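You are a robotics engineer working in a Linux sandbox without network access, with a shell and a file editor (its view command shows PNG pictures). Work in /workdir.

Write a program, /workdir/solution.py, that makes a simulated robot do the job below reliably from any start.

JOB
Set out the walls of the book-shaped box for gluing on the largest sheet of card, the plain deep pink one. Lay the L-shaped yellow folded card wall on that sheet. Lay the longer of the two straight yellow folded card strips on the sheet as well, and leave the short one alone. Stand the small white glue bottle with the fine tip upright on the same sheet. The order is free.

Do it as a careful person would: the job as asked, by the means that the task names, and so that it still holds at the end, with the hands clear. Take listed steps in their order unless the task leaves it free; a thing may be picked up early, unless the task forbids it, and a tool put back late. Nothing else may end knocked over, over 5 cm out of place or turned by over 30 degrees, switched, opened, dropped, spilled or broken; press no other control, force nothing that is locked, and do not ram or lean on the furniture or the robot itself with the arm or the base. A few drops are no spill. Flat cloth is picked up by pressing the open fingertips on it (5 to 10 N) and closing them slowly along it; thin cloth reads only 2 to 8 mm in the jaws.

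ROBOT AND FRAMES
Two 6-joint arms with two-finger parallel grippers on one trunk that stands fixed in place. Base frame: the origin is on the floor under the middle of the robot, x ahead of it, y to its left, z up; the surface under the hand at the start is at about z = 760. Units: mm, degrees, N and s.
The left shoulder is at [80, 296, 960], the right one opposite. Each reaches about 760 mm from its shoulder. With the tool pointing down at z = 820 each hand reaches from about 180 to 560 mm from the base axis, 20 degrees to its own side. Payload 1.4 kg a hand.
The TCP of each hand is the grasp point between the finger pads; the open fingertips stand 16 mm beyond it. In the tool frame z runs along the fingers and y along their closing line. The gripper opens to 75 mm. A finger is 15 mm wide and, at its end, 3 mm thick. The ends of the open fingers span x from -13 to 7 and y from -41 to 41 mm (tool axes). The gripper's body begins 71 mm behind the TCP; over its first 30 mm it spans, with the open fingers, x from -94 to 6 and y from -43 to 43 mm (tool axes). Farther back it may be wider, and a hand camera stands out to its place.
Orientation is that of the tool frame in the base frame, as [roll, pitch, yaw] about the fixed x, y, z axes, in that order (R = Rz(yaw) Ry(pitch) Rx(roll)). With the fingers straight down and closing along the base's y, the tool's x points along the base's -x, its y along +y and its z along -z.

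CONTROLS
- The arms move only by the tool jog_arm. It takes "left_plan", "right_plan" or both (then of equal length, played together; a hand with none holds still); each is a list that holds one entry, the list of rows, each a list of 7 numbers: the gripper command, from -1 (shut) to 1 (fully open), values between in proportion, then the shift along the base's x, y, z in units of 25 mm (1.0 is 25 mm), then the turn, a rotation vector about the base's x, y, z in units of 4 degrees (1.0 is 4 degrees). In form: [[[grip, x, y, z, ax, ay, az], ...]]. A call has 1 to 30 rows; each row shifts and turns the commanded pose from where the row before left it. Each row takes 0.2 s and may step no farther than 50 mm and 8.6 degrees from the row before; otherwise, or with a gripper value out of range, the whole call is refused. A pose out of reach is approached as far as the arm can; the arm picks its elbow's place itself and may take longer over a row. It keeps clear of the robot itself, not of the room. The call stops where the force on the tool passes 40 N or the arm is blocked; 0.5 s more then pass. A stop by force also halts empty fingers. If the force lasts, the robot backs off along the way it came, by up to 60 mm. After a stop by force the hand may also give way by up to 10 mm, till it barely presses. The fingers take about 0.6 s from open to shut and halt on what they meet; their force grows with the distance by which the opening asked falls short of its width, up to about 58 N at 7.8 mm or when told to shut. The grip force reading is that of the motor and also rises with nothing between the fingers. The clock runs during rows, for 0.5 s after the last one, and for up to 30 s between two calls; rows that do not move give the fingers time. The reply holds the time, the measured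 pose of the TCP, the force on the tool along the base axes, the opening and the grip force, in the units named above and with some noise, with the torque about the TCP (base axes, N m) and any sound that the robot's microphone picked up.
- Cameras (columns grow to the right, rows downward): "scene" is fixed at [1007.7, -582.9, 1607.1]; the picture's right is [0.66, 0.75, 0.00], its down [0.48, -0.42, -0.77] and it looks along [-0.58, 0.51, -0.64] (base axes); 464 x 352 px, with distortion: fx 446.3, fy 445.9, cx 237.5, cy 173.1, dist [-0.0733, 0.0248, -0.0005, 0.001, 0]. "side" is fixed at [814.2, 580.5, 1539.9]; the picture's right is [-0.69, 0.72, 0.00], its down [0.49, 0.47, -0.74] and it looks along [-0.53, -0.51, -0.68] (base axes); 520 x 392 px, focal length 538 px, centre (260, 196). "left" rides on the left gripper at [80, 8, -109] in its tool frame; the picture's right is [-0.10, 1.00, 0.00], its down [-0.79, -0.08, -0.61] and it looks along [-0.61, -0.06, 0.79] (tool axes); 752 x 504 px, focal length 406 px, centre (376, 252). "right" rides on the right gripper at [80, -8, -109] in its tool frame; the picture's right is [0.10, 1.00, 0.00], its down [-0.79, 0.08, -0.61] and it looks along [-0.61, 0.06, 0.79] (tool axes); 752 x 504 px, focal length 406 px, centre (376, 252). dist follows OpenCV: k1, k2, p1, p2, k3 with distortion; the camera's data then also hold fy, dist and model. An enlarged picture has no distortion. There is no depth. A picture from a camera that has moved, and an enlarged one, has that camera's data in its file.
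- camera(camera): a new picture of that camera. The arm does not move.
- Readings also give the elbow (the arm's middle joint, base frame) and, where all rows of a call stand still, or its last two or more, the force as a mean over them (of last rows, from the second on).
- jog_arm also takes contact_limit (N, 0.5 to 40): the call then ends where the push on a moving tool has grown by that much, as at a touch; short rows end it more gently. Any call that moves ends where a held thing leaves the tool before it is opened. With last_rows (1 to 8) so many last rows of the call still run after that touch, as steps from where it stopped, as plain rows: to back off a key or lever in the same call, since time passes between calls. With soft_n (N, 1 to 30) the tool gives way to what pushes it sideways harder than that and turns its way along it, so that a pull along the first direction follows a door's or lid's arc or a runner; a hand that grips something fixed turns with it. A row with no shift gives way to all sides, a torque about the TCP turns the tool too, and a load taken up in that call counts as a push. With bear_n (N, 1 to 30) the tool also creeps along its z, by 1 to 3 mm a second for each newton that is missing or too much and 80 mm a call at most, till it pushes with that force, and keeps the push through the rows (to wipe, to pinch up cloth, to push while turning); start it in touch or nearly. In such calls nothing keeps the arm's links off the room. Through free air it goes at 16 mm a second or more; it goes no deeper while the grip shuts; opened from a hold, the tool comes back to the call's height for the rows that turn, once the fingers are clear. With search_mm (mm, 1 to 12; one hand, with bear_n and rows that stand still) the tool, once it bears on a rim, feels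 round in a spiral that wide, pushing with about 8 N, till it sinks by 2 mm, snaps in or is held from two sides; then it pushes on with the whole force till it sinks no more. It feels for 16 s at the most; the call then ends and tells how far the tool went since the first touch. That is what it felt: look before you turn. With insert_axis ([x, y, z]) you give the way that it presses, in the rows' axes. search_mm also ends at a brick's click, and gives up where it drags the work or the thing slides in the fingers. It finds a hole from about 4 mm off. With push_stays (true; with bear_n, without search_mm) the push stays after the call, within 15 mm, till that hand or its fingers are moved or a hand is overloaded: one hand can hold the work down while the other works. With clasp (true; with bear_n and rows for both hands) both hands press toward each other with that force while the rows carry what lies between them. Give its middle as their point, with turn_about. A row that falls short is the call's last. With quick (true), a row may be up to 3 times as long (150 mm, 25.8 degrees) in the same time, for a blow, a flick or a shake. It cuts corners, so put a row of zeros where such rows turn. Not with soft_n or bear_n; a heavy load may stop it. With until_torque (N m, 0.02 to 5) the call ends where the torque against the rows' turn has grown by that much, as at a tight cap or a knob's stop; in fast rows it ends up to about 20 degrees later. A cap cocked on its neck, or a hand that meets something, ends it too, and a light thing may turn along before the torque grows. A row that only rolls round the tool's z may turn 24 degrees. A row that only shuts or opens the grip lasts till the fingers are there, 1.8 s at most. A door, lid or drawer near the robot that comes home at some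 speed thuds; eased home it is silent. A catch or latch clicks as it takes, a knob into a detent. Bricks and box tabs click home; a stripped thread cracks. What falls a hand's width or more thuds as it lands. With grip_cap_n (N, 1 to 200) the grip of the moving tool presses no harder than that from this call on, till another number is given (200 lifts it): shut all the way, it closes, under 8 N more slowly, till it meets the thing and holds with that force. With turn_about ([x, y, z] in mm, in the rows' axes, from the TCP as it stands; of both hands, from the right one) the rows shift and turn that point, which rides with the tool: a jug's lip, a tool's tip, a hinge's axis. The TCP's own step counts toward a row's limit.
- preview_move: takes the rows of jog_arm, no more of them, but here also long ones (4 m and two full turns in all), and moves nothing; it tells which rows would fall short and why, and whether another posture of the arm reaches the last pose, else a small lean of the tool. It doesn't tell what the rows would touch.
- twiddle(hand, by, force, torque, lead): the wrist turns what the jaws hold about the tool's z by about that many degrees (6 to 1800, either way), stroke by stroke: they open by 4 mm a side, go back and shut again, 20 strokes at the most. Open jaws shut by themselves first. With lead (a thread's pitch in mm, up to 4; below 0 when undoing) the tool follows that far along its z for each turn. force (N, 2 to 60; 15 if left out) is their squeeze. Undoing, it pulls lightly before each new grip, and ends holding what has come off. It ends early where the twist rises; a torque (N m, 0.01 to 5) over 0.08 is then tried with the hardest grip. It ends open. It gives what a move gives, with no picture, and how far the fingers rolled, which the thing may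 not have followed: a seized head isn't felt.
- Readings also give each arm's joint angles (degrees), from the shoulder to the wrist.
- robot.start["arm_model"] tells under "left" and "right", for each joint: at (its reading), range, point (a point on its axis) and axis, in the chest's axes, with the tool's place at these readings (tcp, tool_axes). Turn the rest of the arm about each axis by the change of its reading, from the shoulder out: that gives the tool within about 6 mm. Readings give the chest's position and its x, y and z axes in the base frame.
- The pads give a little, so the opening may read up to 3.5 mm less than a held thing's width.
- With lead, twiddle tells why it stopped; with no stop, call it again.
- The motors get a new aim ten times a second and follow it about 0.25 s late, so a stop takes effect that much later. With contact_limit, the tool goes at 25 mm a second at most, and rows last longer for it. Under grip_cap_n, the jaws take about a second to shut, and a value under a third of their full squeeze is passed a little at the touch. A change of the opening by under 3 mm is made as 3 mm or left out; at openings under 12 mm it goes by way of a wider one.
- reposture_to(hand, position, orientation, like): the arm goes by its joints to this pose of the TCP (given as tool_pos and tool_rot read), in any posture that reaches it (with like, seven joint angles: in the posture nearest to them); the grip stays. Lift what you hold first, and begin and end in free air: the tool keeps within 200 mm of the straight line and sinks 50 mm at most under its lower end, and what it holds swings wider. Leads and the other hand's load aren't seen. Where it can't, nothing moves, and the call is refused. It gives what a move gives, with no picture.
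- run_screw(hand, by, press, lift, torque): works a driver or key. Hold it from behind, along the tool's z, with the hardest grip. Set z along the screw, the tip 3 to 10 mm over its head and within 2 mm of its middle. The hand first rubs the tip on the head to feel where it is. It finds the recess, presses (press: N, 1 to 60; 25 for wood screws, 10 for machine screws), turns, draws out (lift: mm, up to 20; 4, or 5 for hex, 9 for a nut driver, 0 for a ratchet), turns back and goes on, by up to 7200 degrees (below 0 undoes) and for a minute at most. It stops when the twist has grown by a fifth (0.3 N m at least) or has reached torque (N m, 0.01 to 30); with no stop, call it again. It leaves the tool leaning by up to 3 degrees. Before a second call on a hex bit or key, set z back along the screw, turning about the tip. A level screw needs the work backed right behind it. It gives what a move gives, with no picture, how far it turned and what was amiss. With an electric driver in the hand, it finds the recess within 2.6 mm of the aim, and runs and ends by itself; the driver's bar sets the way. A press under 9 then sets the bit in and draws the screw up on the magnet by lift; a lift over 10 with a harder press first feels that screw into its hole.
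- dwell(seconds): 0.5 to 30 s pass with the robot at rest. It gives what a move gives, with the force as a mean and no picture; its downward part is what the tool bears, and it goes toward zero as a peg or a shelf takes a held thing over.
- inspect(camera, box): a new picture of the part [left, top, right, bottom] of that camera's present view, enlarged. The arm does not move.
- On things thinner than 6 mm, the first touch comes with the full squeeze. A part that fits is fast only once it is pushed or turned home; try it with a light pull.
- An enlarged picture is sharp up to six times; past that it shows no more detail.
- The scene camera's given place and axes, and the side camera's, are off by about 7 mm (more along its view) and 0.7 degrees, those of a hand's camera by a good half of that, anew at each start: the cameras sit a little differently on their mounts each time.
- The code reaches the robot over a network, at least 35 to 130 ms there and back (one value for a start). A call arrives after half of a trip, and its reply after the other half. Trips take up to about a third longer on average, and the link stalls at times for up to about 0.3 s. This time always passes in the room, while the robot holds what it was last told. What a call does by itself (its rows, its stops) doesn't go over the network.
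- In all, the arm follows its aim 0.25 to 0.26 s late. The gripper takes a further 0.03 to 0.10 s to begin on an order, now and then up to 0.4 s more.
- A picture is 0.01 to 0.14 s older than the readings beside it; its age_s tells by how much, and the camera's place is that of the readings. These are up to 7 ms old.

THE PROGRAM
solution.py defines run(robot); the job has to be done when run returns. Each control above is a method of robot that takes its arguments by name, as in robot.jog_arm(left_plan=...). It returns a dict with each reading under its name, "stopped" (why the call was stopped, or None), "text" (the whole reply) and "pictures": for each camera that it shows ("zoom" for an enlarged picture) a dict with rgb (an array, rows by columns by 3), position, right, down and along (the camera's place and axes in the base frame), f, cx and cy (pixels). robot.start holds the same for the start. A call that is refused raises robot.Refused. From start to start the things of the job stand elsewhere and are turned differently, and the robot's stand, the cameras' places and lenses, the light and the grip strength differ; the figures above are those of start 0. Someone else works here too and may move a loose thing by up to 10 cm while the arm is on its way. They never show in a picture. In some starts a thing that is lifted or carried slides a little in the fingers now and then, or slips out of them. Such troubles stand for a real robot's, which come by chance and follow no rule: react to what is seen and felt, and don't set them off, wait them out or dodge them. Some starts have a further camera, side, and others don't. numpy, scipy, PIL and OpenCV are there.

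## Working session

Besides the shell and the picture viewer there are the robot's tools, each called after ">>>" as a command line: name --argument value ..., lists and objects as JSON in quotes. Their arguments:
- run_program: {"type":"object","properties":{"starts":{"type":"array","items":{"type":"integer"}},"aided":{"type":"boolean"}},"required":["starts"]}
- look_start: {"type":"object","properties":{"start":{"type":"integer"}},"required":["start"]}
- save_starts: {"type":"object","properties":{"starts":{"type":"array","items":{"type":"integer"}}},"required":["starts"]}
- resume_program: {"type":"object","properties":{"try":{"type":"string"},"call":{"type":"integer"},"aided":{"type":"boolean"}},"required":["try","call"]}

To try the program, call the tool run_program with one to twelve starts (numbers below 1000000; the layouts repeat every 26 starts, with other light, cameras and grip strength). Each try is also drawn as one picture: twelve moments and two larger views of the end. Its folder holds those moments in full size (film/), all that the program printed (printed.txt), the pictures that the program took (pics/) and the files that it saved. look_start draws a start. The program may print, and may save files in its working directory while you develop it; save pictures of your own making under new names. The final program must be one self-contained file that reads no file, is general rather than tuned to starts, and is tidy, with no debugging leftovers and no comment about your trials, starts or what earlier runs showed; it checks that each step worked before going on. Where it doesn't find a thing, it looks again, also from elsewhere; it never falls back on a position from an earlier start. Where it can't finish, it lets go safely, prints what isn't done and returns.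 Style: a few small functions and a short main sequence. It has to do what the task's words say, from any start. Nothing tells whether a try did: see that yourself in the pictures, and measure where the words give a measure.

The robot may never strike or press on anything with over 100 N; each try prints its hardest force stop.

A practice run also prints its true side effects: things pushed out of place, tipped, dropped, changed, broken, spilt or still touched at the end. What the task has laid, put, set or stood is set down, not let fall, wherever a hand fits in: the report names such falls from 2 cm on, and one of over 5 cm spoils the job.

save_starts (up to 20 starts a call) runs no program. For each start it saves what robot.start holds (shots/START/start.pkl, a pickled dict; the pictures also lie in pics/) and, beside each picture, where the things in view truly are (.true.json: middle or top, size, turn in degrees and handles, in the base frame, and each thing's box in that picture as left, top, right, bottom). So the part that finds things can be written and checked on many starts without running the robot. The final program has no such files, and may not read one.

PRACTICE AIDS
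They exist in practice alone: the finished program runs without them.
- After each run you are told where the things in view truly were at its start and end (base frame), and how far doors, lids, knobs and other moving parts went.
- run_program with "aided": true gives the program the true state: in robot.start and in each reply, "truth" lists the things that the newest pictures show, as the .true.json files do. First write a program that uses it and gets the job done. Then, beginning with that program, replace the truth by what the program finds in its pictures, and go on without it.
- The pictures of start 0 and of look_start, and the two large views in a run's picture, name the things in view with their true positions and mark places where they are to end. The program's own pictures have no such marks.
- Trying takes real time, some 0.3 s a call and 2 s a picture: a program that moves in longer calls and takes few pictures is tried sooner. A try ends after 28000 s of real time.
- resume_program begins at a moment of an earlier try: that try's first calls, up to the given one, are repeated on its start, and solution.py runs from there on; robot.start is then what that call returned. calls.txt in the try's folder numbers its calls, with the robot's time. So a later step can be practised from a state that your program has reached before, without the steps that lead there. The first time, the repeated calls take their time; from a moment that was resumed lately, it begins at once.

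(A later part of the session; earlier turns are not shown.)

View /workdir/runs/015_start2100/film.png

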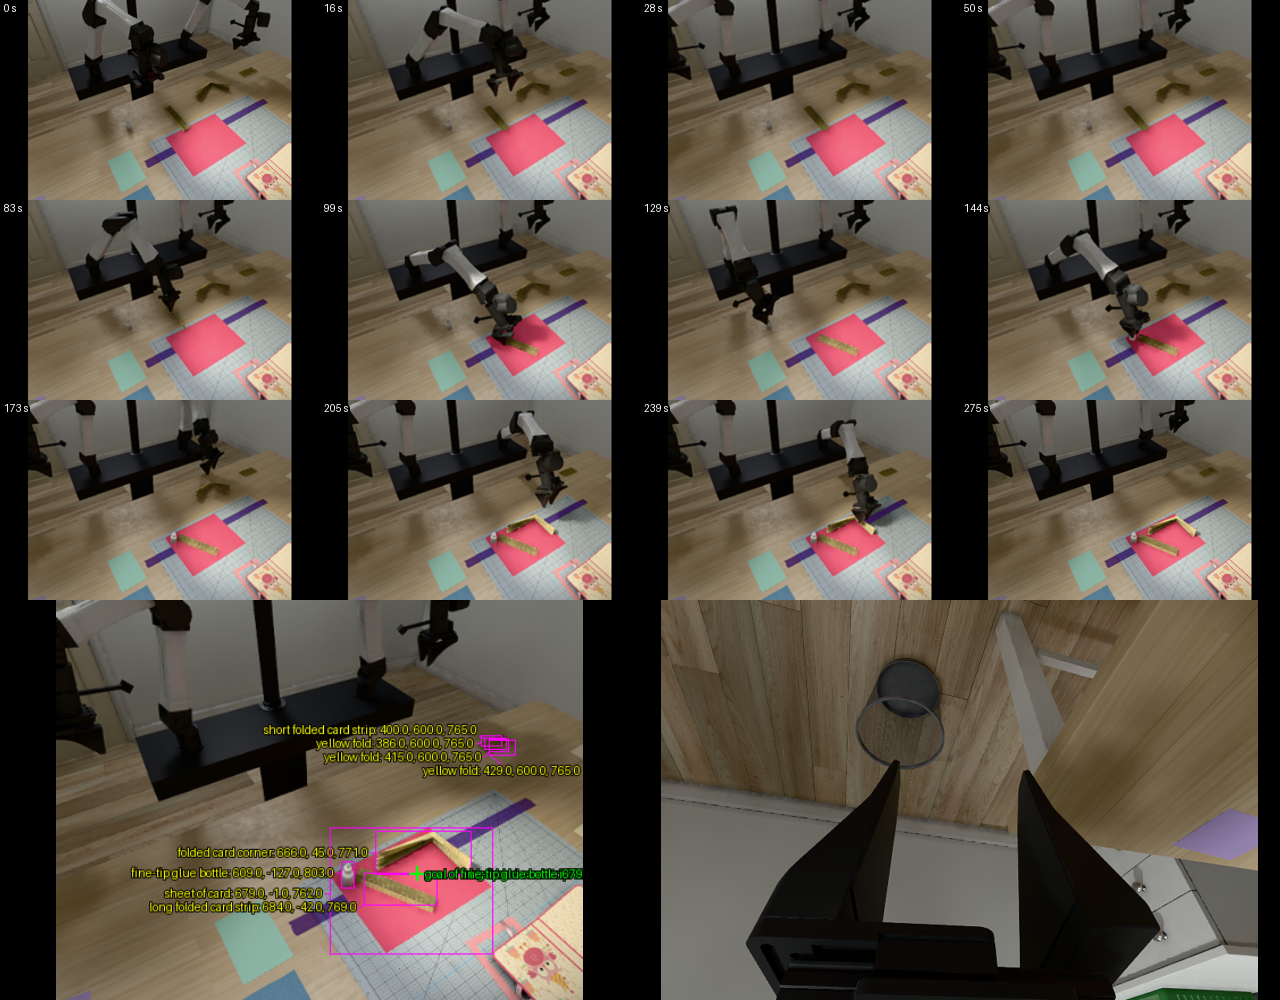

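```bash
cd /workdir && python3 - <<'E'
import numpy as np
D={2092:((580,0,0),(580,30,1),None,(586,12)),
2093:((530,-50,0),(522,-80,-178),(478,-27,90),(597,60)),
2094:((580,-100,0),(585,-37,-90),(593,-190,1),(536,-82)),
2095:((580,-150,0),(579,-133,-179),(554,-97,58),(520,-260)),
2096:((621,-128,-45),(640,-95,-44),(612,-152,15),(592,-249)),
2097:((580,-100,0),(576,-74,0),(591,-209,0),(602,-115)),
2098:((526,-47,-3),(519,-76,-2),(535,63,0),(524,-141)),
2099:((580,-100,0),(575,-68,1),(585,-208,0),(585,-97)),
2100:((679,-1,0),(666,45,2),(684,-42,32),(609,-127)),
2101:((530,-50,0),(525,-15,1),(542,-157,0),(551,-5)),
2102:((580,0,0),(590,61,-90),(588,-107,0),(536,17)),
2103:((530,-150,-1),(545,-166,-179),(471,-113,89),(533,-181))}
def R(a):a=np.radians(a);return np.array([[np.cos(a),-np.sin(a)],[np.sin(a),np.cos(a)]])
def m(P,s):
    q=(P-np.array(s[:2]))@R(s[2]);return (np.array([105,148.5])-abs(q)).min()
for k,(s,w,t,b) in D.items():
    W=np.array([(-65,90.5),(-65,-90.5),(65,90.5)])@R(w[2]).T+w[:2]
    T=None if t is None else np.array([(x,y) for x in(-85,85) for y in(-18,18)])@R(t[2]).T+t[:2]
    print(k,'wall %.0f'%m(W,s),'strip',None if T is None else round(m(T,s)),'bottle %.0f'%(m(np.array([b]),s)-13.5))
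E
sed -n 420,830p solution.py
```

```text
2092 wall 27 strip None bottle 86
2093 wall 26 strip 35 bottle 24
2094 wall 10 strip 7 bottle 48
2095 wall 39 strip 14 bottle 25
2096 wall 20 strip 36 bottle 26
2097 wall 32 strip 9 bottle 70
2098 wall 28 strip 16 bottle 41
2099 wall 25 strip 15 bottle 86
2100 wall 10 strip 18 bottle 9
2101 wall 22 strip 8 bottle 70
2102 wall 4 strip 12 bottle 48
2103 wall 22 strip 27 bottle 88
            for piece in hand_pieces(arm.width):
                view.hide(place + piece @ axes.T, 8 if self.mounts[camera].any() or not own else 36)
            for piece in [] if arm is own else arm_pieces(arm):
                view.hide(piece, 1)
        return view

    def calibrate(self, values):
        """Takes nine values for each arm, then six for each camera's seat."""
        offsets, mounts = np.split(values, [9 * len(self.arms)])
        for arm, own in zip(self.arms.values(), offsets.reshape(-1, 9)):
            arm.calibrate(own[:6], own[6:])
        self.mounts = dict(zip(self.mounts, mounts.reshape(-1, 6)))

    def aim(self, view):
        view.aim(self.mounts[view.camera], self.arms[view.camera].offsets if view.joints else None)

    def look(self, camera):
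        return self.view(camera, self.robot.camera(camera=camera)["pictures"][camera])

    def zoom(self, camera, points):
        """An enlarged picture of a fixed camera that takes in these points, if it can see any."""
        whole = self.first[camera]
        self.aim(whole)
        pixels = whole.project(points)
        low, high = pixels.min(0).clip(0, whole.size), pixels.max(0).clip(0, whole.size)
        if (high - low).min() < 25:
            return None
        reply = self.robot.inspect(camera=camera, box=[int(v) for v in (*low, *high)])
        return self.view(camera, reply["pictures"]["zoom"])


def vantage(arm, point, swing, pitch, distance):
    """A hand pose from which the hand's camera sees a point above the fingertips, or None."""
    bearing = np.degrees(np.arctan2(*(point - arm.kin.base)[1::-1]))
    options = []
    for lean, back, aside in product(np.arange(-5.0, 41, 5), (1.0, 0.85, 0.7), (1.0, 0.6, 0.3, 0.0)):
        hand = np.array([0, 0, 0, bearing + swing * aside, lean])
        hand[:3] = point - frame(hand)[1] @ ((80, 0, -109) + distance * back * np.array([-0.42, 0, 0.91]))
        if hand[2] > TRAVEL_Z - 15 and arm.kin.room(hand) > 3 and self_clearance(hand) > 15:
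            options.append((abs(lean - pitch) + 60 * (1 - back) + 30 * (1 - aside), list(hand)))
    return np.array(min(options)[1]) if options else None


def travel(rig, arm, hand):
    """Brings a hand to a pose high above the things, with the other arm out of the way."""
    for other in rig.arms.values():
        if other is not arm:
            other.park()
    arm.rise(TRAVEL_Z)
    arm.move(hand, 36.0)


def look_from(rig, arm, hand):
    arm.opening = OPEN
    travel(rig, arm, hand)
    return rig.look(arm.side)


# ---------------------------------------------------------------- the sheet and the calibration

SHEET_SPREAD = [25, 25, 3]
ARM_SPREAD = [0.7, 0.7, 0.7, 3, 3, 3, 6, 6, 5]
SEAT_SPREAD = [5, 5, 9, 0.6, 0.6, 0.6]
HAND_SEAT_SPREAD = [3, 3, 4, 0.35, 0.35, 0.35]


def sheet_mask(view):
    """The largest deep pink patch on the desk."""
    pink = (view.hue > -45) & (view.hue < 12) & (view.saturation > 0.2) & (view.value > 25) & (view.open > 0)
    pink &= view.saturation > 0.55 * cv2.dilate(view.saturation * pink, np.ones((7, 7)))
    pink = cv2.morphologyEx(np.uint8(pink), cv2.MORPH_OPEN, np.ones((5, 5)))
    count, labels, stats, middles = cv2.connectedComponentsWithStats(pink)
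    spots = view.ground(middles[1:], SHEET_Z)
    areas = stats[1:, cv2.CC_STAT_AREA] * (np.hypot(spots[:, 0], spots[:, 1]) < 900)
    if count < 2 or areas.max() < 400:
        return np.zeros_like(pink)
    main = np.argmax(areas)
    same = (areas > 0.08 * areas[main]) & (np.linalg.norm(spots - spots[main], axis=1) < 230)
    depths = np.bincount(labels.ravel(), view.saturation.ravel())[1:] / stats[1:, cv2.CC_STAT_AREA]
    same &= depths > 0.7 * depths[main]
    return np.isin(labels, np.flatnonzero(same) + 1).astype(np.uint8)


def sheet_edge(view):
    """Pixels on the sheet's outline, leaving out where the robot or the picture's rim cuts it."""
    outline = cv2.morphologyEx(sheet_mask(view), cv2.MORPH_GRADIENT, np.ones((3, 3)))
    free = cv2.erode(view.open, np.ones((9, 9)), borderValue=0)
    pixels = np.argwhere(outline & free)[:, ::-1].astype(float)
    return pixels[np.random.default_rng(0).permutation(len(pixels))[:250]]


def beyond_edge(points, sheet):
    """How far points lie outside the sheet; below zero they are on it."""
    return (np.abs(relative(points, sheet)[..., :2]) - SHEET_HALF).max(-1)


def fit_sheet(views, guesses=()):
    """The sheet's pose from its outline in the pictures, or None; things may hide parts of it."""
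    points = np.vstack([view.ground(sheet_edge(view), SHEET_Z) for view in views])
    if len(points) < 100:
        return None

    def fitted(pose, loss, scale):
        return least_squares(lambda pose: beyond_edge(points, pose), pose, loss=loss, f_scale=scale).x

    def support(pose):
        beyond = beyond_edge(points, pose)
        return np.exp(-np.abs(beyond) / 3).mean() - 0.3 * np.mean(beyond > 6)

    middle, size, yaw = cv2.minAreaRect(points[:, :2].astype(np.float32))
    rough = [[*placed((SHEET_HALF - np.array(sides) / 2) * corner, (*middle, angle)), angle]
             for sides, angle in ((size, yaw), (size[::-1], yaw + 90)) for corner in box((-1, 1), (-1, 1))]
    guesses = [*guesses, *rough, *(fitted(pose, "cauchy", 8) for pose in rough)]
    best = max((fitted(pose, "arctan", 3) for pose in guesses), key=support)
    return np.array([*best[:2], wrap(best[2], 180)]) if support(best) > 0.08 else None


def fingertips(views):
    """Pixels of the two open fingertips: the tops of what stays dark in all of a hand's pictures."""
    light = np.median([view.value for view in views], axis=0) / 2 + np.max([view.value for view in views], axis=0) / 2
    tips = []
    for left in (215, 435):
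        patch = light[165:255, left:left + 100]
        dark = patch < (np.percentile(patch, 3) + np.median(patch)) / 2
        _, labels = cv2.connectedComponents(dark.astype(np.uint8))
        rows, columns = np.nonzero((labels == labels[-1, np.argmin(patch[-1])]) & dark)
        if len(rows) < 200:
            return None
        tips.append((left + columns[rows <= rows.min() + 2].mean(), 165 + rows.min()))
    return np.array(tips)


def fingertip_errors(rig, side, pixels):
    """How many pixels the fingertips show away from where the camera's seat has them."""
    view = rig.first[side]
    rig.aim(view)
    place, axes = rig.arms[side].true_frame(view.tool)
    return (view.project(place + box([3.5], (-39, 39), [FINGERTIP]) @ axes.T) - pixels).ravel()


def adjust(rig, views, sheet):
    """Fits the arms' offsets, the cameras' seats and the sheet's pose to the sheet's outline.

    Gives the sheet's pose, and for each picture how far its outline still lies off.
    """
    edges = [sheet_edge(view) for view in views]
    tips = {side: fingertips([view for view in views if view.camera == side] + [rig.first[side]]) for side in rig.arms}
    spread = np.concatenate([SHEET_SPREAD, *(ARM_SPREAD for _ in rig.arms),
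                             *(HAND_SEAT_SPREAD if camera in rig.arms else SEAT_SPREAD for camera in rig.mounts)])

    def edge_errors(scaled):
        rig.calibrate((scaled * spread)[3:])
        for view in views:
            rig.aim(view)
        pose = sheet + (scaled * spread)[:3]
        return [beyond_edge(view.ground(edge, SHEET_Z), pose) for view, edge in zip(views, edges)]

    def misfit(scaled, softness):
        errors = np.concatenate(edge_errors(scaled))
        errors = np.sign(errors) * softness * np.sqrt(np.log1p((errors / softness) ** 2)) / 5
        astray = [fingertip_errors(rig, side, pixels) for side, pixels in tips.items() if pixels is not None]
        return np.concatenate([errors, 20 * np.tanh(np.ravel(astray) / 30), scaled])

    scaled = np.zeros(len(spread))
    for softness in (20, 5, 2):
        scaled = least_squares(misfit, scaled, args=(softness,), max_nfev=15).x
    misfits = [np.median(np.abs(errors)) for errors in edge_errors(scaled) if len(errors)]
    return sheet + (scaled * spread)[:3], np.array(misfits)


def sheet_corners(sheet, rim):
    return placed(box(*[(-half - rim, half + rim) for half in SHEET_HALF], [SHEET_Z]), sheet)


def rough_sheet(rig):
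    """The sheet's pose as the cameras give it before they are calibrated."""
    for arm in rig.arms.values():
        arm.park()
    sheet = fit_sheet([rig.look(camera) for camera in rig.fixed])
    for point in LOOKOUTS[::-1]:
        view = look_at(rig, point, 0) if sheet is None else None
        sheet = fit_sheet([view]) if view else sheet
    if sheet is None:
        raise Trouble("the pink sheet is not to be seen")
    return sheet


def calibrate(rig):
    """Lets all cameras look at the sheet, the hands' from several sides, and makes them agree."""
    for _ in range(3):
        sheet = rough_sheet(rig)
        views = [rig.zoom(camera, sheet_corners(sheet, 40)) for camera in rig.fixed]
        for arm in rig.arms.values():
            for swing, pitch, distance in ((45, 5, 370), (0, 30, 330), (-30, 15, 350), (15, 0, 280)):
                hand = vantage(arm, np.array([*sheet[:2], SHEET_Z]), swing * arm.outward, pitch, distance)
                if hand is not None:
                    views.append(look_from(rig, arm, hand))
        sheet, misfits = adjust(rig, list(filter(None, views)), sheet)
        if misfits.max() < 3:
            break
    return sheet


# ---------------------------------------------------------------- finding the things

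CELL = 1.5
DESK_X, DESK_Y = np.arange(140.0, 900.0, CELL), np.arange(-560.0, 760.0, CELL)
DESK = np.stack(np.broadcast_arrays(DESK_X, DESK_Y[:, None], TABLE), -1).astype(np.float32)
COARSE = 3
BEYOND_REACH = np.hypot(DESK_X[::COARSE] - 60, np.abs(DESK_Y[::COARSE, None]) - 300) - 625
LOOKOUTS = [(330, 50), (330, -270), (330, 370), (620, 50), (620, -270), (620, 370)]

Scene = namedtuple("Scene", "sheet things maps")


def ramp(value, low, high):
    return np.clip((value - low) / (high - low), 0, 1)


def disc(diameter):
    cells = int(diameter / CELL) | 1
    return cv2.getStructuringElement(cv2.MORPH_ELLIPSE, (cells, cells))


def broad(mask, width):
    """The parts of a mask that are at least this wide, and a narrow rim round them."""
    core = cv2.distanceTransform(np.uint8(mask), cv2.DIST_L2, 5) * CELL > width / 2
    return cv2.distanceTransform(np.uint8(~core), cv2.DIST_L2, 5) * CELL < width / 2 + 5


def background(values, seen, window):
    """The median of a tint round each cell."""
    values = np.where(seen, values, np.median(values[seen]) if seen.any() else 0)
    small = cv2.medianBlur(np.uint8(255 * ramp(values[::4, ::4], -1, 1.55)), int(window / CELL / 4) | 1)
    return cv2.resize(np.float32(small), values.shape[::-1]) / 100 - 1


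def greenness(tint, seen, beyond):
    """Light and shade move the wood along one curve of redness over yellowness; the card is greener."""
    red, yellow = cv2.split(tint)
    depth = 1 - np.exp(-yellow)
    green = 0.62 * depth - 0.33 * depth**2 - red
    wood = seen & (beyond > 25) & (yellow > 0.12) & (yellow < 0.9) & (red > 0.03) & (red < 0.35)
    return green - np.median(green[wood]) if wood.any() else green


def card_evidence(tint, seen, beyond):
    """How much each cell looks like the yellow card, from -1 to 1."""
    yellow, green = tint[..., 1], greenness(tint, seen, beyond)
    on_desk = ramp(green, 0.012, 0.04) * ramp(yellow, 0.2, 0.3)
    on_sheet = np.maximum(ramp(yellow, 0.2, 0.32), ramp(green, -0.03, 0.02) * ramp(yellow, 0.08, 0.18))
    card = np.select([beyond < 12, broad((on_desk > 0.3) | ~seen, 95)], [on_sheet, on_desk / 2], on_desk)
    return np.maximum(2 * card - 1, ramp(yellow, 0.7, 1.2) - 1)


def white_evidence(tint, seen, beyond):
    """The same for the bottle: it is paler than the wood and the sheet, and redder than the grey mat."""
    (red, yellow), green = cv2.split(tint), greenness(tint, seen, beyond)
    strength = np.linalg.norm(tint, axis=-1)
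    inside, rim = seen & (beyond < -4), seen & (np.abs(beyond - 9) < 5) & (strength < 0.2) & (red < 0.06)
    under = cv2.morphologyEx(np.where(seen, red, 1), cv2.MORPH_OPEN, disc(45))
    mat = np.abs(under - (np.median(red[rim]) if rim.any() else np.inf) + 0.03) < 0.065
    foreign = (beyond > 0) & (mat | (yellow < 0.08) | (np.abs(green) > 0.035) & (yellow < 0.25) | (red > 0.4))
    wood = ~broad(foreign | ~seen, 40) & (beyond > 24)
    behind = np.stack([background(channel, wood, 75) for channel in (red, yellow)], -1)
    depth = np.linalg.norm(behind, axis=-1)
    pale = ramp(strength - 0.3 * depth, 0.36, 0.22)
    pale *= ramp((tint * behind).sum(-1) / np.maximum(depth, 0.1) ** 2, 0.85, 0.5)
    on_sheet = ramp(red / max(np.percentile(red[inside], 75) if inside.any() else 0, 0.3), 0.7, 0.45)
    on_mat = pale * ramp(red - under, 0.03, 0.06)
    return 2 * np.select([inside, wood, mat], [on_sheet, pale, on_mat], pale / 2) - 1


class Map:
    """The pictures from one place, cast on the desk, as evidence for the things' colours."""

    def __init__(self, views, sheet, weight=1.0):
        self.eye, self.weight = views[0].eye, weight
        colour, seen = np.ones(DESK.shape, np.float32), np.zeros(DESK.shape[:2], bool)
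        for view in views:
            pixels = view.project(DESK).astype(np.float32)
            inside = cv2.remap(view.open, pixels, None, cv2.INTER_NEAREST) > 0
            colour[inside] = cv2.remap(view.smooth, pixels, None, cv2.INTER_LINEAR, None, cv2.BORDER_REPLICATE)[inside]
            seen |= inside
        seen &= np.linalg.norm(DESK[..., :2] - self.eye[:2], axis=-1) < 2.8 * (self.eye[2] - TABLE)
        logs, beyond = np.log(cv2.GaussianBlur(colour, (0, 0), 0.7) + 1), beyond_edge(DESK, sheet)
        card, white = (judge(logs[..., :2] - logs[..., 1:], seen, beyond) for judge in (card_evidence, white_evidence))
        white *= (card < -0.4) | (white > 0) & (beyond > 12)
        seen &= colour.max(-1) > 14
        self.evidence = {"card": np.float32(card * seen), "white": np.float32(white * seen)}

    def cells(self, points):
        """Where points, with z above the desk, show on the map."""
        scale = (self.eye[2] - TABLE) / np.maximum(self.eye[2] - TABLE - points[..., 2:], 30)
        return (self.eye[:2] + (points[..., :2] - self.eye[:2]) * scale - DESK[0, 0, :2]) / CELL

    def level(self, colour, z):
        """A coarse map of the evidence for points at a height above the desk."""
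        origin, step = self.cells(np.array([[*DESK[0, 0, :2], z], [*DESK[COARSE, COARSE, :2], z]]))
        matrix = np.column_stack([np.diag(step - origin), origin])
        smooth = cv2.GaussianBlur(np.maximum(self.evidence[colour], self.evidence[colour] / 2), (0, 0), 2)
        return cv2.warpAffine(smooth, matrix, BEYOND_REACH.shape[::-1], flags=cv2.WARP_INVERSE_MAP | cv2.INTER_LINEAR)

    def outline(self, thing):
        """A window of the map round a thing, the thing's silhouette in it, and the silhouette's area."""
        hulls = [cv2.convexHull(np.float32(self.cells(placed(part, thing.pose))))[:, 0] for part in thing.shape.parts]
        low, high = np.vstack(hulls).min(0).astype(int) - 10, np.vstack(hulls).max(0).astype(int) + 10
        low = low.clip(0, np.array(DESK.shape[1::-1]) - 2)
        high = high.clip(low + 1, DESK.shape[1::-1])
        mask = np.zeros((high - low)[::-1], np.uint8)
        for count, hull in enumerate(hulls):
            cv2.fillConvexPoly(mask, np.int32(16 * (hull - low)), 1 if count < thing.shape.shaded else 2, shift=4)
        area = max(np.count_nonzero(mask), max(map(cv2.contourArea, hulls)))
        return np.s_[low[1]:high[1], low[0]:high[0]], mask, area

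    def match(self, thing):
        """The evidence for a thing (1 at best), and how much of the thing the map can tell about."""
        window, mask, area = self.outline(thing)
        evidence = self.evidence[thing.shape.colour][window]
        inside = np.where(mask > 1, evidence, np.maximum(evidence, 0))[mask > 0]
        ring = evidence[(cv2.dilate(mask, disc(16)) > 0) & (mask == 0)]
        score = np.maximum(inside, inside / 2).sum() - 1.2 * np.maximum(ring, 0).sum()
        return score / area, np.abs(inside).sum() / area

    def without(self, things, colour):
        """The map for one colour, with what the things of that colour cover left open."""
        rest = copy(self)
        rest.evidence = {colour: self.evidence[colour].copy()}
        for thing in things:
            if thing.shape.colour == colour:
                window, mask, _ = self.outline(thing)
                rest.evidence[colour][window][cv2.dilate(mask, disc(6)) > 0] = -0.1
        return rest


def match(maps, thing):
    """The weighted mean of the maps' evidence for a thing."""
    return np.average([chart.match(thing)[0] for chart in maps], weights=[chart.weight for chart in maps])


def likely_poses(maps, shape, count):
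    """The best few poses from a search over the whole desk."""
    points = [(x, y, z) for x, y, height, _ in shape.posts for z in range(6, min(int(height), 55), 12)]
    points = np.unique(points, axis=0)
    levels = {z: np.pad(sum(chart.level(shape.colour, z) for chart in maps), 32) for z in set(points[:, 2])}
    rows, columns = BEYOND_REACH.shape
    yaws = np.arange(0, 1 if is_round(shape) else 360 / len(shape.turns), 7.5)
    scores = np.zeros((len(yaws), rows, columns), np.float32)
    for score, yaw in zip(scores, yaws):
        for x, y, z in placed(points, (0, 0, yaw)):
            column, row = (32 + round(v / CELL / COARSE) for v in (x, y))
            score += levels[z][row:row + rows, column:column + columns]
    scores[:, BEYOND_REACH > np.abs(shape.grasps[:, :2]).max()] = -np.inf
    poses = []
    for _ in range(count):
        k, row, column = np.unravel_index(np.argmax(scores), scores.shape)
        poses.append(np.array([DESK_X[column * COARSE], DESK_Y[row * COARSE], yaws[k]]))
        similar = np.abs(wrap(yaws - yaws[k], 360 / len(shape.turns))) < 25
        scores[similar, max(row - 8, 0):row + 9, max(column - 8, 0):column + 9] = -np.inf
    return poses


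def refined(maps, thing, steps=(6, 3, 1.5, 0.75)):
    """The pose nearby that matches the maps best."""
    directions = np.array([(1, 0, 0), (0, 1, 0), (0, 0, 0.7), (1, 0, 0.7), (1, 0, -0.7), (0, 1, 0.7), (0, 1, -0.7)])
    directions = directions[:2] if is_round(thing.shape) else directions
    best = match(maps, thing)
    for step in steps:
        for _ in range(4):
            before = best
            for direction in np.vstack([directions, -directions]):
                trial = thing._replace(pose=thing.pose + placed(step * direction, (0, 0, thing.pose[2])))
                score = match(maps, trial)
                if score > best:
                    best, thing = score, trial
            if best == before:
                break
    return thing


def confidence(maps, thing):
    """The share of the evidence that speaks for a thing; it stays low while little of it is seen."""
    scores, told = np.array([chart.match(thing) for chart in maps]).T
    return scores.sum() / (told.sum() + 0.6)


def best_fit(maps, shapes):
    """The best match for a thing that has one of these shapes, most likely the first: (confidence, thing)."""
    fits = []
    for shape in shapes:
        rough = [refined(maps, Thing(shape, pose), (6, 3)) for pose in likely_poses(maps, shape, 5)]
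        thing = refined(maps, max(rough, key=lambda thing: confidence(maps, thing)), (1.5, 0.75))
        fits.append((confidence(maps, thing) - 0.04 * (shape is not shapes[0]), thing))
    return max(fits, key=first)


def is_sure(maps, thing):
    """Whether a thing is seen from two places, and not gainsaid from others."""
    places = sum(chart.match(thing)[0] > 0.2 for chart in maps)
    return confidence(maps, thing) > 0.28 and places >= (1 if thing.shape is SHORT_STRIP else 2)


def find(maps):
    """The things that are sure, and guesses for the rest; the best match claims its evidence first.

    The short strip is sought too, so that it is neither taken for the long one nor touched.
    """
    sure, doubtful = [], []
    for colour in ("card", "white"):
        kinds, rest = [shapes for shapes in [*WAYS_TO_LIE, [SHORT_STRIP]] if shapes[0].colour == colour], maps
        while kinds:
```

```bash
cd /workdir && sed -n 830,1230p solution.py
```

```text
        while kinds:
            fits = [best_fit(rest, shapes) for shapes in kinds]
            best = np.argmax([score for score, _ in fits])
            thing = fits[best][1]
            if is_sure(rest, thing):
                sure.append(thing)
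            elif thing.shape is not SHORT_STRIP:
                doubtful.append(thing)
            rest = [chart.without([thing], colour) for chart in rest]
            del kinds[best]
    return sure, doubtful


def look_at(rig, point, swing):
    """A picture of a point on the desk from the nearer hand that can get one, or None."""
    for arm in sorted(rig.arms.values(), key=lambda arm: -arm.outward * point[1]):
        hand = vantage(arm, np.array([*point[:2], TABLE]), swing * arm.outward, 8, 330)
        if hand is not None:
            return look_from(rig, arm, hand)
    return None


def survey(rig, sheet, suspect):
    """Finds the sheet and the things: from the fixed cameras, then from the hands till all are sure.

    A suspect point, where something went wrong, is looked at from close by in any case.
    """
    for arm in rig.arms.values():
        arm.park()
    tiles = [box((x - 165, x + 165), (y - 180, y + 180), (TABLE, TABLE + 60)) for x, y in LOOKOUTS]
    views = [list(filter(None, (rig.zoom(camera, tile) for tile in tiles))) for camera in rig.fixed]
    seen = fit_sheet(sum(views, []), [sheet])
    sheet = sheet if seen is None else seen
    if suspect is not None:
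        views += [[view] for view in [look_at(rig, suspect, 0)] if view]
    maps = [Map(group, sheet) for group in views if group]
    lookouts, visited = list(LOOKOUTS), []
    for swing in (0, 30, -25) * 5:
        things, doubtful = find(maps)
        hints = [guess.pose[:2] for guess in doubtful if max(chart.match(guess)[0] for chart in maps) > 0.1]
        hints = [point for point in hints if sum(np.hypot(*(point - old)) < 50 for old in visited) < 3]
        if not doubtful or not hints + lookouts:
            break
        visited.append(hints[0] if hints else lookouts.pop(0))
        view = look_at(rig, visited[-1], swing)
        if view:
            maps.append(Map([view], sheet))
    return Scene(sheet, things, maps)


# ---------------------------------------------------------------- planning

Move = namedtuple("Move", "arm thing grasp pitch spot")


def hand_balls(width):
    """Balls (x, y, z, radius) in the tool frame that fill the fingers, the body and the camera."""
    finger = np.array([(2, 3, 11, 5), (-8, 3, 11, 5), (1, 4, -3, 6), (-13, 4, -3, 6), (0, 7, -20, 8),
                       (-22, 6, -20, 8), (-2, 10, -42, 11), (-38, 8, -42, 11), (-2, 12, -62, 12),
                       (-62, 8, -58, 10), (-88, 8, -68, 10)]) + (0, width / 2, 0, 0)
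    body = [(-8, 0, -85, 14), (-44, 0, -95, 24), (-84, 0, -85, 14), (-44, 0, -150, 40),
            (40, 0, -114, 9), (84, 0, -114, 21)]
    return np.vstack([body, finger, finger * (1, -1, 1, 1)])


def hand_in_room(hand, width):
    """The middles of those balls in the base frame, and their radii."""
    place, axes = frame(hand)
    balls = hand_balls(width)
    return place[..., None, :] + balls[:, :3] @ np.swapaxes(axes, -1, -2), balls[:, 3]


def self_clearance(hand):
    """Gap between the hand and the robot's platform, or between the hand's body and the desk."""
    middles, radii = hand_in_room(hand, OPEN)
    outside = np.abs(middles - PLATFORM.mean(0)) - np.ptp(PLATFORM, axis=0) / 2
    platform = np.linalg.norm(np.maximum(outside, 0), axis=-1) - radii
    return np.minimum(platform.min(-1), (middles[..., :6, 2] - radii[:6]).min(-1) - TABLE)


def gap(middles, radii, filled):
    """Least distance between balls and upright posts; sets of either broadcast."""
    middles, filled = middles[..., :, None, :].astype(np.float32), filled[..., None, :, :].astype(np.float32)
    across = np.hypot(middles[..., 0] - filled[..., 0], middles[..., 1] - filled[..., 1]) - filled[..., 3]
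    above = middles[..., 2] - TABLE - filled[..., 2]
    distance = np.hypot(np.maximum(across, 0), np.maximum(above, 0)) + np.minimum(np.maximum(across, above), 0)
    return (distance - radii[:, None].astype(np.float32)).min((-1, -2))


def posts_of(things):
    far_away = np.array([[-5000.0, 0, 0, 0]])
    return np.vstack([far_away] + [placed(thing.shape.posts, thing.pose) for thing in things])


def underside(shape, poses, height):
    """Balls along the bottom of a thing that is held at this height."""
    middles = placed(shape.posts[:, :3], poses[..., None, :])
    middles[..., 2] = TABLE + height + shape.posts[:, 3]
    return middles, shape.posts[:, 3]


def grasp_pose(grasp, pitch, pose):
    """The hand's pose for a grasp on a thing that lies on the desk."""
    tips = FINGERTIP * np.cos(np.radians(pitch)) + 5 * np.sin(np.radians(pitch))
    x, y, z = np.moveaxis(placed(grasp[..., :3], pose), -1, 0)
    return np.stack(np.broadcast_arrays(x, y, TABLE + z + tips, grasp[..., 3] + pose[..., 2], pitch), -1)


def release_pose(move):
    """The hand's pose for setting the thing down on its spot."""
    higher, pitched = move.thing.shape.release
    return grasp_pose(move.grasp, move.pitch, move.spot) + (0, 0, SHEET_Z - TABLE + higher, 0, pitched)


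def raised(hand, height):
    return hand + np.array([0, 0, height, 0, 0])


def backed_off(hand, distance=95.0):
    """The pose farther back along the fingers, from where the camera sees the grasp."""
    return np.concatenate([hand[..., :3] - distance * frame(hand)[1][..., 2], hand[..., 3:]], -1)


def rim_margin(shape, poses, sheet):
    """How far inside the sheet's edges a thing lies; below zero it hangs over."""
    corners = placed(np.vstack(shape.parts), poses[..., None, :])
    return -beyond_edge(corners, sheet).max(-1)


def risk(margin, scale):
    """A cost that is 1 at no margin and fades with it."""
    return np.exp(-np.maximum(margin / scale, 0)) - 2 * np.minimum(margin / scale, 0)


def reach_cost(arm, hand, height):
    """The cost of nearness to the arm's limits, at a pose and this much above it."""
    room = np.minimum(arm.kin.room(hand), arm.kin.room(raised(hand, height)))
    return np.where(room > 0, 0.6 * risk(room, 10), np.inf)


def pick_options(arms, thing, obstacles):
    """Grasps that an arm can reach without touching anything: (cost, move without a spot)."""
    shape, options = thing.shape, []
    grasps = np.array([(*placed(g[:3], (0, 0, yaw)), g[3] + yaw) for g in shape.grasps for yaw in shape.turns])
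    hands = grasp_pose(grasps[:, None], shape.pitches, thing.pose)
    middles, radii = hand_in_room(hands, shape.opening)
    clear = np.min([gap(middles, radii, obstacles), gap(middles[..., :6, :], radii[:6], posts_of([thing])) + 5,
                    gap(*hand_in_room(backed_off(hands), OPEN), obstacles),
                    self_clearance(hands) - 5, self_clearance(backed_off(hands)) - 5], axis=0)
    off_centre = np.linalg.norm(grasps[:, :2] - shape.posts[:, :2].mean(0), axis=1)[:, None]
    cost = 3 * risk(clear, 5) + (off_centre / 100) ** 2 + (shape.pitches / 60) ** 2
    for arm in arms:
        total = cost + reach_cost(arm, hands, 100) + np.where(arm.kin.room(backed_off(hands)) > 0, 0, np.inf)
        for g, p in np.argwhere(total < 12):
            options.append((total[g, p], Move(arm, thing, grasps[g], shape.pitches[p], None)))
    return sorted(options, key=first)[:160]


def sheet_spots(shape, sheet):
    """Poses on the sheet, with the cost of their nearness to its edges."""
    step, swing = (16, 30) if is_round(shape) else (10, 15)
    poses = placed(box(range(-80, 81, step), range(-128, 129, 16), range(0, 360, swing)), sheet) + (0, 0, sheet[2])
    margin = rim_margin(shape, poses, sheet)
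    return poses[margin > -12], 3 * risk(margin[margin > -12], 8)


def best_moves(arms, thing, others, spots, cost):
    """The cheapest ways to move one thing, each to a different one of the spots: (costs, moves)."""
    obstacles, found = posts_of(others), {}
    cost = cost + 3 * risk(gap(*underside(thing.shape, spots, 0), obstacles), 7)
    spots, cost = spots[cost < 14], cost[cost < 14]
    options = pick_options(arms, thing, obstacles)
    table = np.array([base + reach_cost(move.arm, release_pose(move._replace(spot=spots)), 70)
                      for base, move in options])
    cost = cost + table.min(0, initial=np.inf)
    for s in np.argsort(cost)[:np.isfinite(cost).sum()]:
        move = options[np.argmin(table[:, s])][1]._replace(spot=spots[s])
        place = tuple(spots[s, :2 if is_round(thing.shape) else 3].round())
        if len(found) < 200 and place not in found and move.arm.kin.room(raised(way(move, 9)[0], 30)).min() > -6:
            found[place] = cost[s], move
    if not found:
        return np.zeros(0), []
    cost, moves = zip(*found.values())
    hands = np.array([release_pose(move) for move in moves])
    clear = np.minimum(gap(*hand_in_room(hands, thing.shape.opening), obstacles), self_clearance(hands))
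    return cost + 3 * risk(clear, 7) + lift_cost(swept(moves), others), moves


def way(move, count):
    """Poses of the hand and of the thing along the way to the spot."""
    start = grasp_pose(move.grasp, move.pitch, move.thing.pose)
    hands = move.arm.kin.path(start, release_pose(move), np.linspace(0, 1, count))
    poses = np.column_stack([hands[:, :2], hands[:, 3] - move.grasp[3]])
    poses[:, :2] = placed(-move.grasp[:2], poses)
    return hands, poses


def swept(moves):
    """For each move, some points that the thing passes over."""
    points = moves[0].thing.shape.posts[::-2, :2]
    return np.float32([placed(points, way(move, 14)[1][:, None]).reshape(-1, 2) for move in moves])


def lift_cost(points, things):
    """The cost of lifting a thing over others: the higher it is carried, the worse a slip would be."""
    tall = np.float32([post for thing in things for post in placed(thing.shape.posts[::2], thing.pose) if post[2] > 30])
    tall = tall.reshape(-1, 4)
    near = np.hypot(points[..., :1] - tall[:, 0], points[..., 1:] - tall[:, 1]) < 42
    return ((near * (tall[:, 2] - 15)).max((1, 2), initial=0) / 45) ** 2


def crowding(earlier, later):
    """The cost of each pair of moves for how near the later one comes to the thing set down before."""
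    shape, spots = later[0].thing.shape, np.array([move.spot for move in later])
    hands = hand_in_room(np.array([release_pose(move) for move in later]), shape.opening)
    bottom, points, costs = underside(shape, spots, 0), swept(later), []
    for move in earlier:
        standing = [Thing(move.thing.shape, move.spot)]
        gaps = gap(*bottom, posts_of(standing)), gap(*hands, posts_of(standing))
        costs.append(3 * risk(np.array(gaps), 7).sum(0) + lift_cost(points, standing))
    return np.array(costs)


def plan_in_order(arms, todo, done, sheet):
    """The cheapest set of moves for these things in this order: (cost, moves)."""
    lists = [best_moves(arms, thing, done + todo[i + 1:], *sheet_spots(thing.shape, sheet))
             for i, thing in enumerate(todo)]
    if not all(moves for _, moves in lists):
        return np.inf, []
    total = sum(np.ix_(*[costs.astype(np.float32) for costs, _ in lists]))
    for a, b in combinations(range(len(todo)), 2):
        total += np.expand_dims(crowding(lists[a][1], lists[b][1]), [i for i in range(len(todo)) if i not in (a, b)])
    best = np.unravel_index(np.argmin(total), total.shape)
    return total[best], [moves[i] for i, (_, moves) in zip(best, lists)]


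def carry_height(move, obstacles):
    """The lowest height at which the thing and the hand pass everything on the way."""
    hands, poses = way(move, 25)
    for height in (18, 26, 34, 42, 50, 60, 70, 85, 100):
        clear = np.minimum(gap(*underside(move.thing.shape, poses, height), obstacles),
                           gap(*hand_in_room(raised(hands, height), 30), obstacles))
        if clear.min() > 10:
            break
    return height


def plan(arms, todo, done, sheet):
    """Moves for all things still to be set out, so that each leaves room for the later ones."""
    best = np.inf, []
    for order in permutations(todo):
        best = min(best, plan_in_order(arms, list(order), done, sheet), key=first)
        if best[0] < 0.7 * len(todo):
            break
    return best


def righting(arms, bottle, others):
    """A move that stands a fallen bottle up on the desk, else one that lays it so that this can be done."""
    spots, obstacles = box(range(270, 361, 30), range(-180, 181, 45), range(0, 360, 15)), posts_of(others)
    costs, moves = best_moves(arms, Thing(RISING_BOTTLE, bottle.pose), others, spots, 0)
    if not moves or costs.min() > 6:
        onward = np.array([[min(map(first, pick_options(arms, Thing(RISING_BOTTLE, spot + (0, 0, error)), obstacles)),
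                                default=np.inf) for error in (-8, 8)] for spot in spots])
        costs, moves = best_moves(arms, bottle, others, spots, onward.max(1))
    return moves[np.argmin(costs)] if moves else None


def next_move(arms, todo, scene):
    """The first move of a plan for as many of the things as can be set out."""
    fallen = [thing for thing in todo if thing.shape is FALLEN_BOTTLE]
    move = righting(arms, fallen[0], apart(scene.things, fallen)) if fallen else None
    if move:
        return move
    for count in range(len(todo), 0, -1):
        for some in combinations(apart(todo, fallen), count):
            moves = plan(arms, some, apart(scene.things, some), scene.sheet)[1]
            if moves:
                return moves[0]
    raise Trouble("no way to go on is found")


# ---------------------------------------------------------------- moving a thing

def close_look(rig, scene, move):
    """The thing's pose as the hand sees it from just above; all things must still be where they were."""
    close = Map([rig.look(move.arm.side)], scene.sheet, 3.0 * len(scene.maps))
    everything = np.vstack([placed(np.vstack(thing.shape.parts), thing.pose) + TABLE * UP for thing in scene.things])
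    everything = np.vstack([everything, sheet_corners(scene.sheet, 30)])
    fresh = [Map([view], scene.sheet) for view in (rig.zoom(camera, everything) for camera in rig.fixed) if view]
    for thing in scene.things:
        others = apart(scene.things, [thing])
        maps = [chart.without(others, thing.shape.colour) for chart in [close, *fresh, *scene.maps]]
        seen = refined(maps, thing, (3, 1.5, 0.75))
        scores = [chart.match(seen)[0] for chart in maps[:1 + len(fresh)]]
        wanted = thing.shape.name == move.thing.shape.name
        gone = sum(scores) < -0.15 or wanted and scores[0] < -0.03
        if gone or np.linalg.norm((seen.pose - thing.pose)[:2]) > 20:
            raise Trouble(f"the {thing.shape.name} is no longer where it was seen")
        if wanted:
            target = move.thing._replace(pose=seen.pose)
    return target


def pick(rig, scene, move):
    """Takes hold of the thing; gives the move with the thing's pose as seen from close by."""
    arm, shape = move.arm, move.thing.shape
    above = backed_off(grasp_pose(move.grasp, move.pitch, move.thing.pose))
    arm.opening = OPEN
    travel(rig, arm, raised(above, max(TRAVEL_Z - above[2], 0)))
    arm.reach(above, tolerance=4)
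    move = move._replace(thing=close_look(rig, scene, move))
    hand = grasp_pose(move.grasp, move.pitch, move.thing.pose)
    arm.grip(shape.opening)
    arm.reach(raised(hand, 40), 20.0, 2.5)
    arm.reach(hand, 10.0)
    arm.grip(0, grip_cap_n=shape.squeeze)
    arm.jog([[0] * 6] * 4)
    return move


def check_hold(move):
    least, most = move.thing.shape.held
    if not least < move.arm.width < most:
        raise Trouble(f"the {move.thing.shape.name} is not in the fingers as it should be")


def lower(arm, z):
    """Sinks straight down, without the sideways corrections that would drag the sheet."""
    for _ in range(3):
        hand = arm.hand()
        if hand[2] > z + 2:
            arm.move(np.array([*hand[:2], z + 0.5, *hand[3:]]), 6.0)


def put(move, obstacles):
    """Carries the thing as low as the obstacles allow and lowers it on to its spot."""
    arm, height, target = move.arm, carry_height(move, obstacles), release_pose(move)
    steps = [(raised(arm.hand(), height), 10.0, 4), (raised(target, height), 18.0, 4), (raised(target, 9), 8.0, 2)]
    for hand, step, tolerance in steps:
        check_hold(move)
        arm.reach(hand, step, tolerance)
    lower(arm, target[2])


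def let_go(move):
    """Lowers what may still be held to the desk, opens slowly and draws the hand up."""
    arm, shape = move.arm, move.thing.shape
    if arm.opening == 0:
        with suppress(Trouble):
            check_hold(move)
            lower(arm, release_pose(move)[2] + 3)
        arm.grip(shape.opening, 8)
    with suppress(Trouble):
        arm.move(raised(arm.hand(), 25), 10.0)
    arm.rise(TRAVEL_Z, 20.0)


def transfer(rig, scene, move):
    """Carries a move out; however it goes, the hand ends open and clear of the things."""
    obstacles = posts_of(apart(scene.things, [move.thing]))
    try:
        put(pick(rig, scene, move), obstacles)
    finally:
        let_go(move)


# ---------------------------------------------------------------- the job

def is_set_out(thing, sheet):
    """Whether a thing is on the sheet, as near as the cameras can tell; the bottle has to stand."""
    overhang = 2 if thing.shape is BOTTLE else 10
    return thing.shape is not FALLEN_BOTTLE and rim_margin(thing.shape, thing.pose, sheet) > -overhang


def run(robot):
    rig, scene, suspect, done, setbacks = Rig(robot), None, None, [], 0
    for rounds_left in range(ROUNDS, -1, -1):
        try:
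            scene = survey(rig, scene.sheet if scene else calibrate(rig), suspect)
            wanted = [thing for thing in scene.things if thing.shape is not SHORT_STRIP]
            done = [thing for thing in wanted if is_set_out(thing, scene.sheet)]
            if len(done) == len(WAYS_TO_LIE) or not rounds_left:
                break
            move = next_move(list(rig.arms.values()), apart(wanted, done)[::-1], scene)
            suspect = move.thing.pose
            transfer(rig, scene, move)
            suspect, setbacks = None, 0
        except (Trouble, robot.Refused) as trouble:
            print(f"A step did not work: {trouble}.")
            setbacks += 1
            if setbacks == SETBACKS_IN_A_ROW:
                break
    for arm in rig.arms.values():
        with suppress(Trouble, robot.Refused):
            arm.park()
    left = {shapes[0].name for shapes in WAYS_TO_LIE} - {thing.shape.name for thing in done}
    print(f"Not seen to be on the sheet: {', '.join(sorted(left))}." if left else "All three things are on the sheet.")
```

>>> run_program --starts '[3144,3145]'

```text
start 3144: the program ran to its end; ended at 233 s after 158 calls; force stops 0; side effects: none; picture: runs/016_start3144/film.png
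truly, at the start (base frame, mm): folded card corner middle [317.0, 127.0, 769.0], turned -90.0 degrees; sheet of card middle [530.0, -50.0, 762.0], turned 0.0 degrees; long folded card strip middle [356.0, -87.0, 768.0], turned 0.0 degrees; fine-tip glue bottle middle [273.0, -125.0, 801.0], turned -129.0 degrees; yellow fold middle [366.0, 185.0, 784.0], turned to 0.0 degrees (shut -4.0, open 15.0); yellow fold middle [401.0, 157.0, 783.0], turned to 0.0 degrees (shut -5.0, open 16.0); yellow fold middle [400.0, 120.0, 792.0], turned to 0.0 degrees (shut -8.0, open 21.0); yellow fold middle [365.0, 185.0, 781.0], turned to 0.0 degrees (shut -6.0, open 14.0); yellow fold middle [401.0, 157.0, 780.0], turned to 0.0 degrees (shut -6.0, open 14.0); yellow fold middle [400.0, 119.0, 787.0], turned to 0.0 degrees (shut -6.0, open 14.0); yellow fold middle [365.0, 185.0, 777.0], turned to 0.0 degrees (shut -6.0, open 11.0); yellow fold middle [401.0, 157.0, 777.0], turned to 0.0 degrees (shut -6.0, open 12.0); yellow fold middle [312.0, 186.0, 795.0], turned to 0.0 degrees (shut -9.0, open 23.0); yellow fold middle [401.0, 157.0, 773.0], turned to 0.0 degrees (shut -5.0, open 9.0); yellow fold middle [365.0, 185.0, 773.0], turned to 0.0 degrees (shut -5.0, open 9.0); yellow fold middle [399.0, 83.0, 801.0], turned to 0.0 degrees (shut -8.0, open 21.0)
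truly, at the end (base frame, mm): folded card corner middle [533.0, -78.0, 771.0], turned -179.0 degrees; sheet of card middle [530.0, -50.0, 762.0], turned 0.0 degrees; long folded card strip middle [479.0, -27.0, 769.0], turned 89.0 degrees; fine-tip glue bottle middle [599.0, 58.0, 803.0], turned -40.0 degrees; yellow fold middle [236.0, 550.0, 765.0], turned to 0.0 degrees (shut -67.0, open 109.0); short folded card strip middle [250.0, 550.0, 765.0], turned -90.0 degrees; yellow fold middle [265.0, 550.0, 765.0], turned to -0.0 degrees (shut -67.0, open 109.0); yellow fold middle [279.0, 550.0, 765.0], turned to 0.0 degrees (shut -67.0, open 109.0); card blank middle [475.0, -410.0, 760.0], turned -88.0 degrees
truly, parts that move: yellow fold turns from -4 (shut) to 15 (open) degrees: 0 at the start, 0 to 0 on the way, 0 at the end; yellow fold turns from -5 (shut) to 16 (open) degrees: 0 at the start, 0 to 0 on the way, 0 at the end; yellow fold turns from -8 (shut) to 21 (open) degrees: 0 at the start, 0 to 0 on the way, 0 at the end; yellow fold turns from -6 (shut) to 14 (open) degrees: 0 at the start, 0 to 0 on the way, 0 at the end; yellow fold turns from -6 (shut) to 14 (open) degrees: 0 at the start, 0 to 0 on the way, 0 at the end; yellow fold turns from -6 (shut) to 14 (open) degrees: 0 at the start, 0 to 0 on the way, 0 at the end; yellow fold turns from -6 (shut) to 11 (open) degrees: 0 at the start, 0 to 0 on the way, 0 at the end; yellow fold turns from -6 (shut) to 12 (open) degrees: 0 at the start, 0 to 0 on the way, 0 at the end
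All three things are on the sheet.

start 3145: the program ran to its end; ended at 228 s after 145 calls; force stops 0; side effects: none; picture: runs/016_start3145/film.png
truly, at the start (base frame, mm): folded card corner middle [293.0, -38.0, 769.0], turned 3.0 degrees; sheet of card middle [530.0, -150.0, 762.0], turned 0.0 degrees; long folded card strip middle [356.0, -187.0, 768.0], turned 0.0 degrees; fine-tip glue bottle middle [229.0, -312.0, 801.0], turned -48.0 degrees; yellow fold middle [294.0, 44.0, 791.0], turned to 0.0 degrees (shut -8.0, open 21.0); yellow fold middle [331.0, 46.0, 801.0], turned to 0.0 degrees (shut -8.0, open 21.0); yellow fold middle [295.0, 44.0, 786.0], turned to 0.0 degrees (shut -6.0, open 14.0); yellow fold middle [333.0, 45.0, 793.0], turned to 0.0 degrees (shut -6.0, open 14.0); yellow fold middle [257.0, 43.0, 782.0], turned to 0.0 degrees (shut -5.0, open 16.0); yellow fold middle [296.0, 44.0, 780.0], turned to 0.0 degrees (shut -6.0, open 12.0); yellow fold middle [232.0, 6.0, 782.0], turned to 0.0 degrees (shut -4.0, open 15.0); yellow fold middle [258.0, 43.0, 779.0], turned to 0.0 degrees (shut -6.0, open 14.0); yellow fold middle [234.0, -48.0, 794.0], turned to 0.0 degrees (shut -9.0, open 23.0); yellow fold middle [232.0, 6.0, 780.0], turned to 0.0 degrees (shut -6.0, open 14.0); yellow fold middle [334.0, 46.0, 785.0], turned to 0.0 degrees (shut -6.0, open 12.0); yellow fold middle [296.0, 44.0, 775.0], turned to 0.0 degrees (shut -5.0, open 10.0)
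truly, at the end (base frame, mm): folded card corner middle [529.0, -215.0, 771.0], turned 91.0 degrees; sheet of card middle [530.0, -150.0, 762.0], turned 0.0 degrees; long folded card strip middle [552.0, -142.0, 769.0], turned 75.0 degrees; fine-tip glue bottle middle [502.0, -71.0, 803.0], turned 101.0 degrees; yellow fold middle [228.0, 450.0, 765.0], turned to 0.0 degrees (shut -67.0, open 109.0); yellow fold middle [236.0, 450.0, 765.0], turned to 0.0 degrees (shut -67.0, open 109.0); yellow fold middle [243.0, 450.0, 765.0], turned to -0.0 degrees (shut -67.0, open 109.0); short folded card strip middle [250.0, 450.0, 765.0], turned -90.0 degrees; yellow fold middle [257.0, 450.0, 765.0], turned to 0.0 degrees (shut -67.0, open 109.0); yellow fold middle [264.0, 450.0, 765.0], turned to -0.0 degrees (shut -67.0, open 109.0); yellow fold middle [236.0, 393.0, 765.0], turned to 0.0 degrees (shut -40.0, open 40.0); yellow fold middle [272.0, 450.0, 765.0], turned to 0.0 degrees (shut -67.0, open 109.0); yellow fold middle [279.0, 450.0, 765.0], turned to 0.0 degrees (shut -67.0, open 109.0); yellow fold middle [250.0, 393.0, 765.0], turned to 0.0 degrees (shut -40.0, open 40.0); yellow fold middle [264.0, 393.0, 765.0], turned to 0.0 degrees (shut -40.0, open 40.0); card blank middle [475.0, -510.0, 760.0], turned -88.0 degrees
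truly, parts that move: yellow fold turns from -8 (shut) to 21 (open) degrees: 0 at the start, 0 to 0 on the way, 0 at the end; yellow fold turns from -8 (shut) to 21 (open) degrees: 0 at the start, 0 to 0 on the way, 0 at the end; yellow fold turns from -6 (shut) to 14 (open) degrees: 0 at the start, 0 to 0 on the way, 0 at the end; yellow fold turns from -6 (shut) to 14 (open) degrees: 0 at the start, 0 to 0 on the way, 0 at the end; yellow fold turns from -5 (shut) to 16 (open) degrees: 0 at the start, 0 to 0 on the way, 0 at the end; yellow fold turns from -6 (shut) to 12 (open) degrees: 0 at the start, 0 to 0 on the way, 0 at the end; yellow fold turns from -4 (shut) to 15 (open) degrees: 0 at the start, 0 to 0 on the way, 0 at the end; yellow fold turns from -6 (shut) to 14 (open) degrees: 0 at the start, 0 to 0 on the way, 0 at the end
All three things are on the sheet.
```

```bash
cd /workdir && python3 - <<'E'
from PIL import Image, ImageDraw
import glob
runs=[f'runs/014_start{s}' for s in range(1040,1052)]+['runs/016_start3144','runs/016_start3145']
W,H=480,300
M=Image.new('RGB',(4*W,4*H))
for i,r in enumerate(runs):
    im=Image.open(sorted(glob.glob(r+'/film/*.png'))[-1]).convert('RGB').resize((W,H),Image.LANCZOS)
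    ImageDraw.Draw(im).text((4,4),r[-4:],fill=(255,255,0))
    M.paste(im,((i%4)*W,(i//4)*H))
M.save('/tmp/ends014.png')
E
grep -c . runs/01[456]_*/printed.txt | grep -v ':1$'; for d in runs/01[456]_*; do cmp -s solution.py $d/solution.py || echo differs $d; done; grep -nE "open\(|truth|pickle|imwrite" solution.py
```

```text
runs/014_start1049/printed.txt:2
runs/014_start1050/printed.txt:2
runs/015_start2099/printed.txt:2
```

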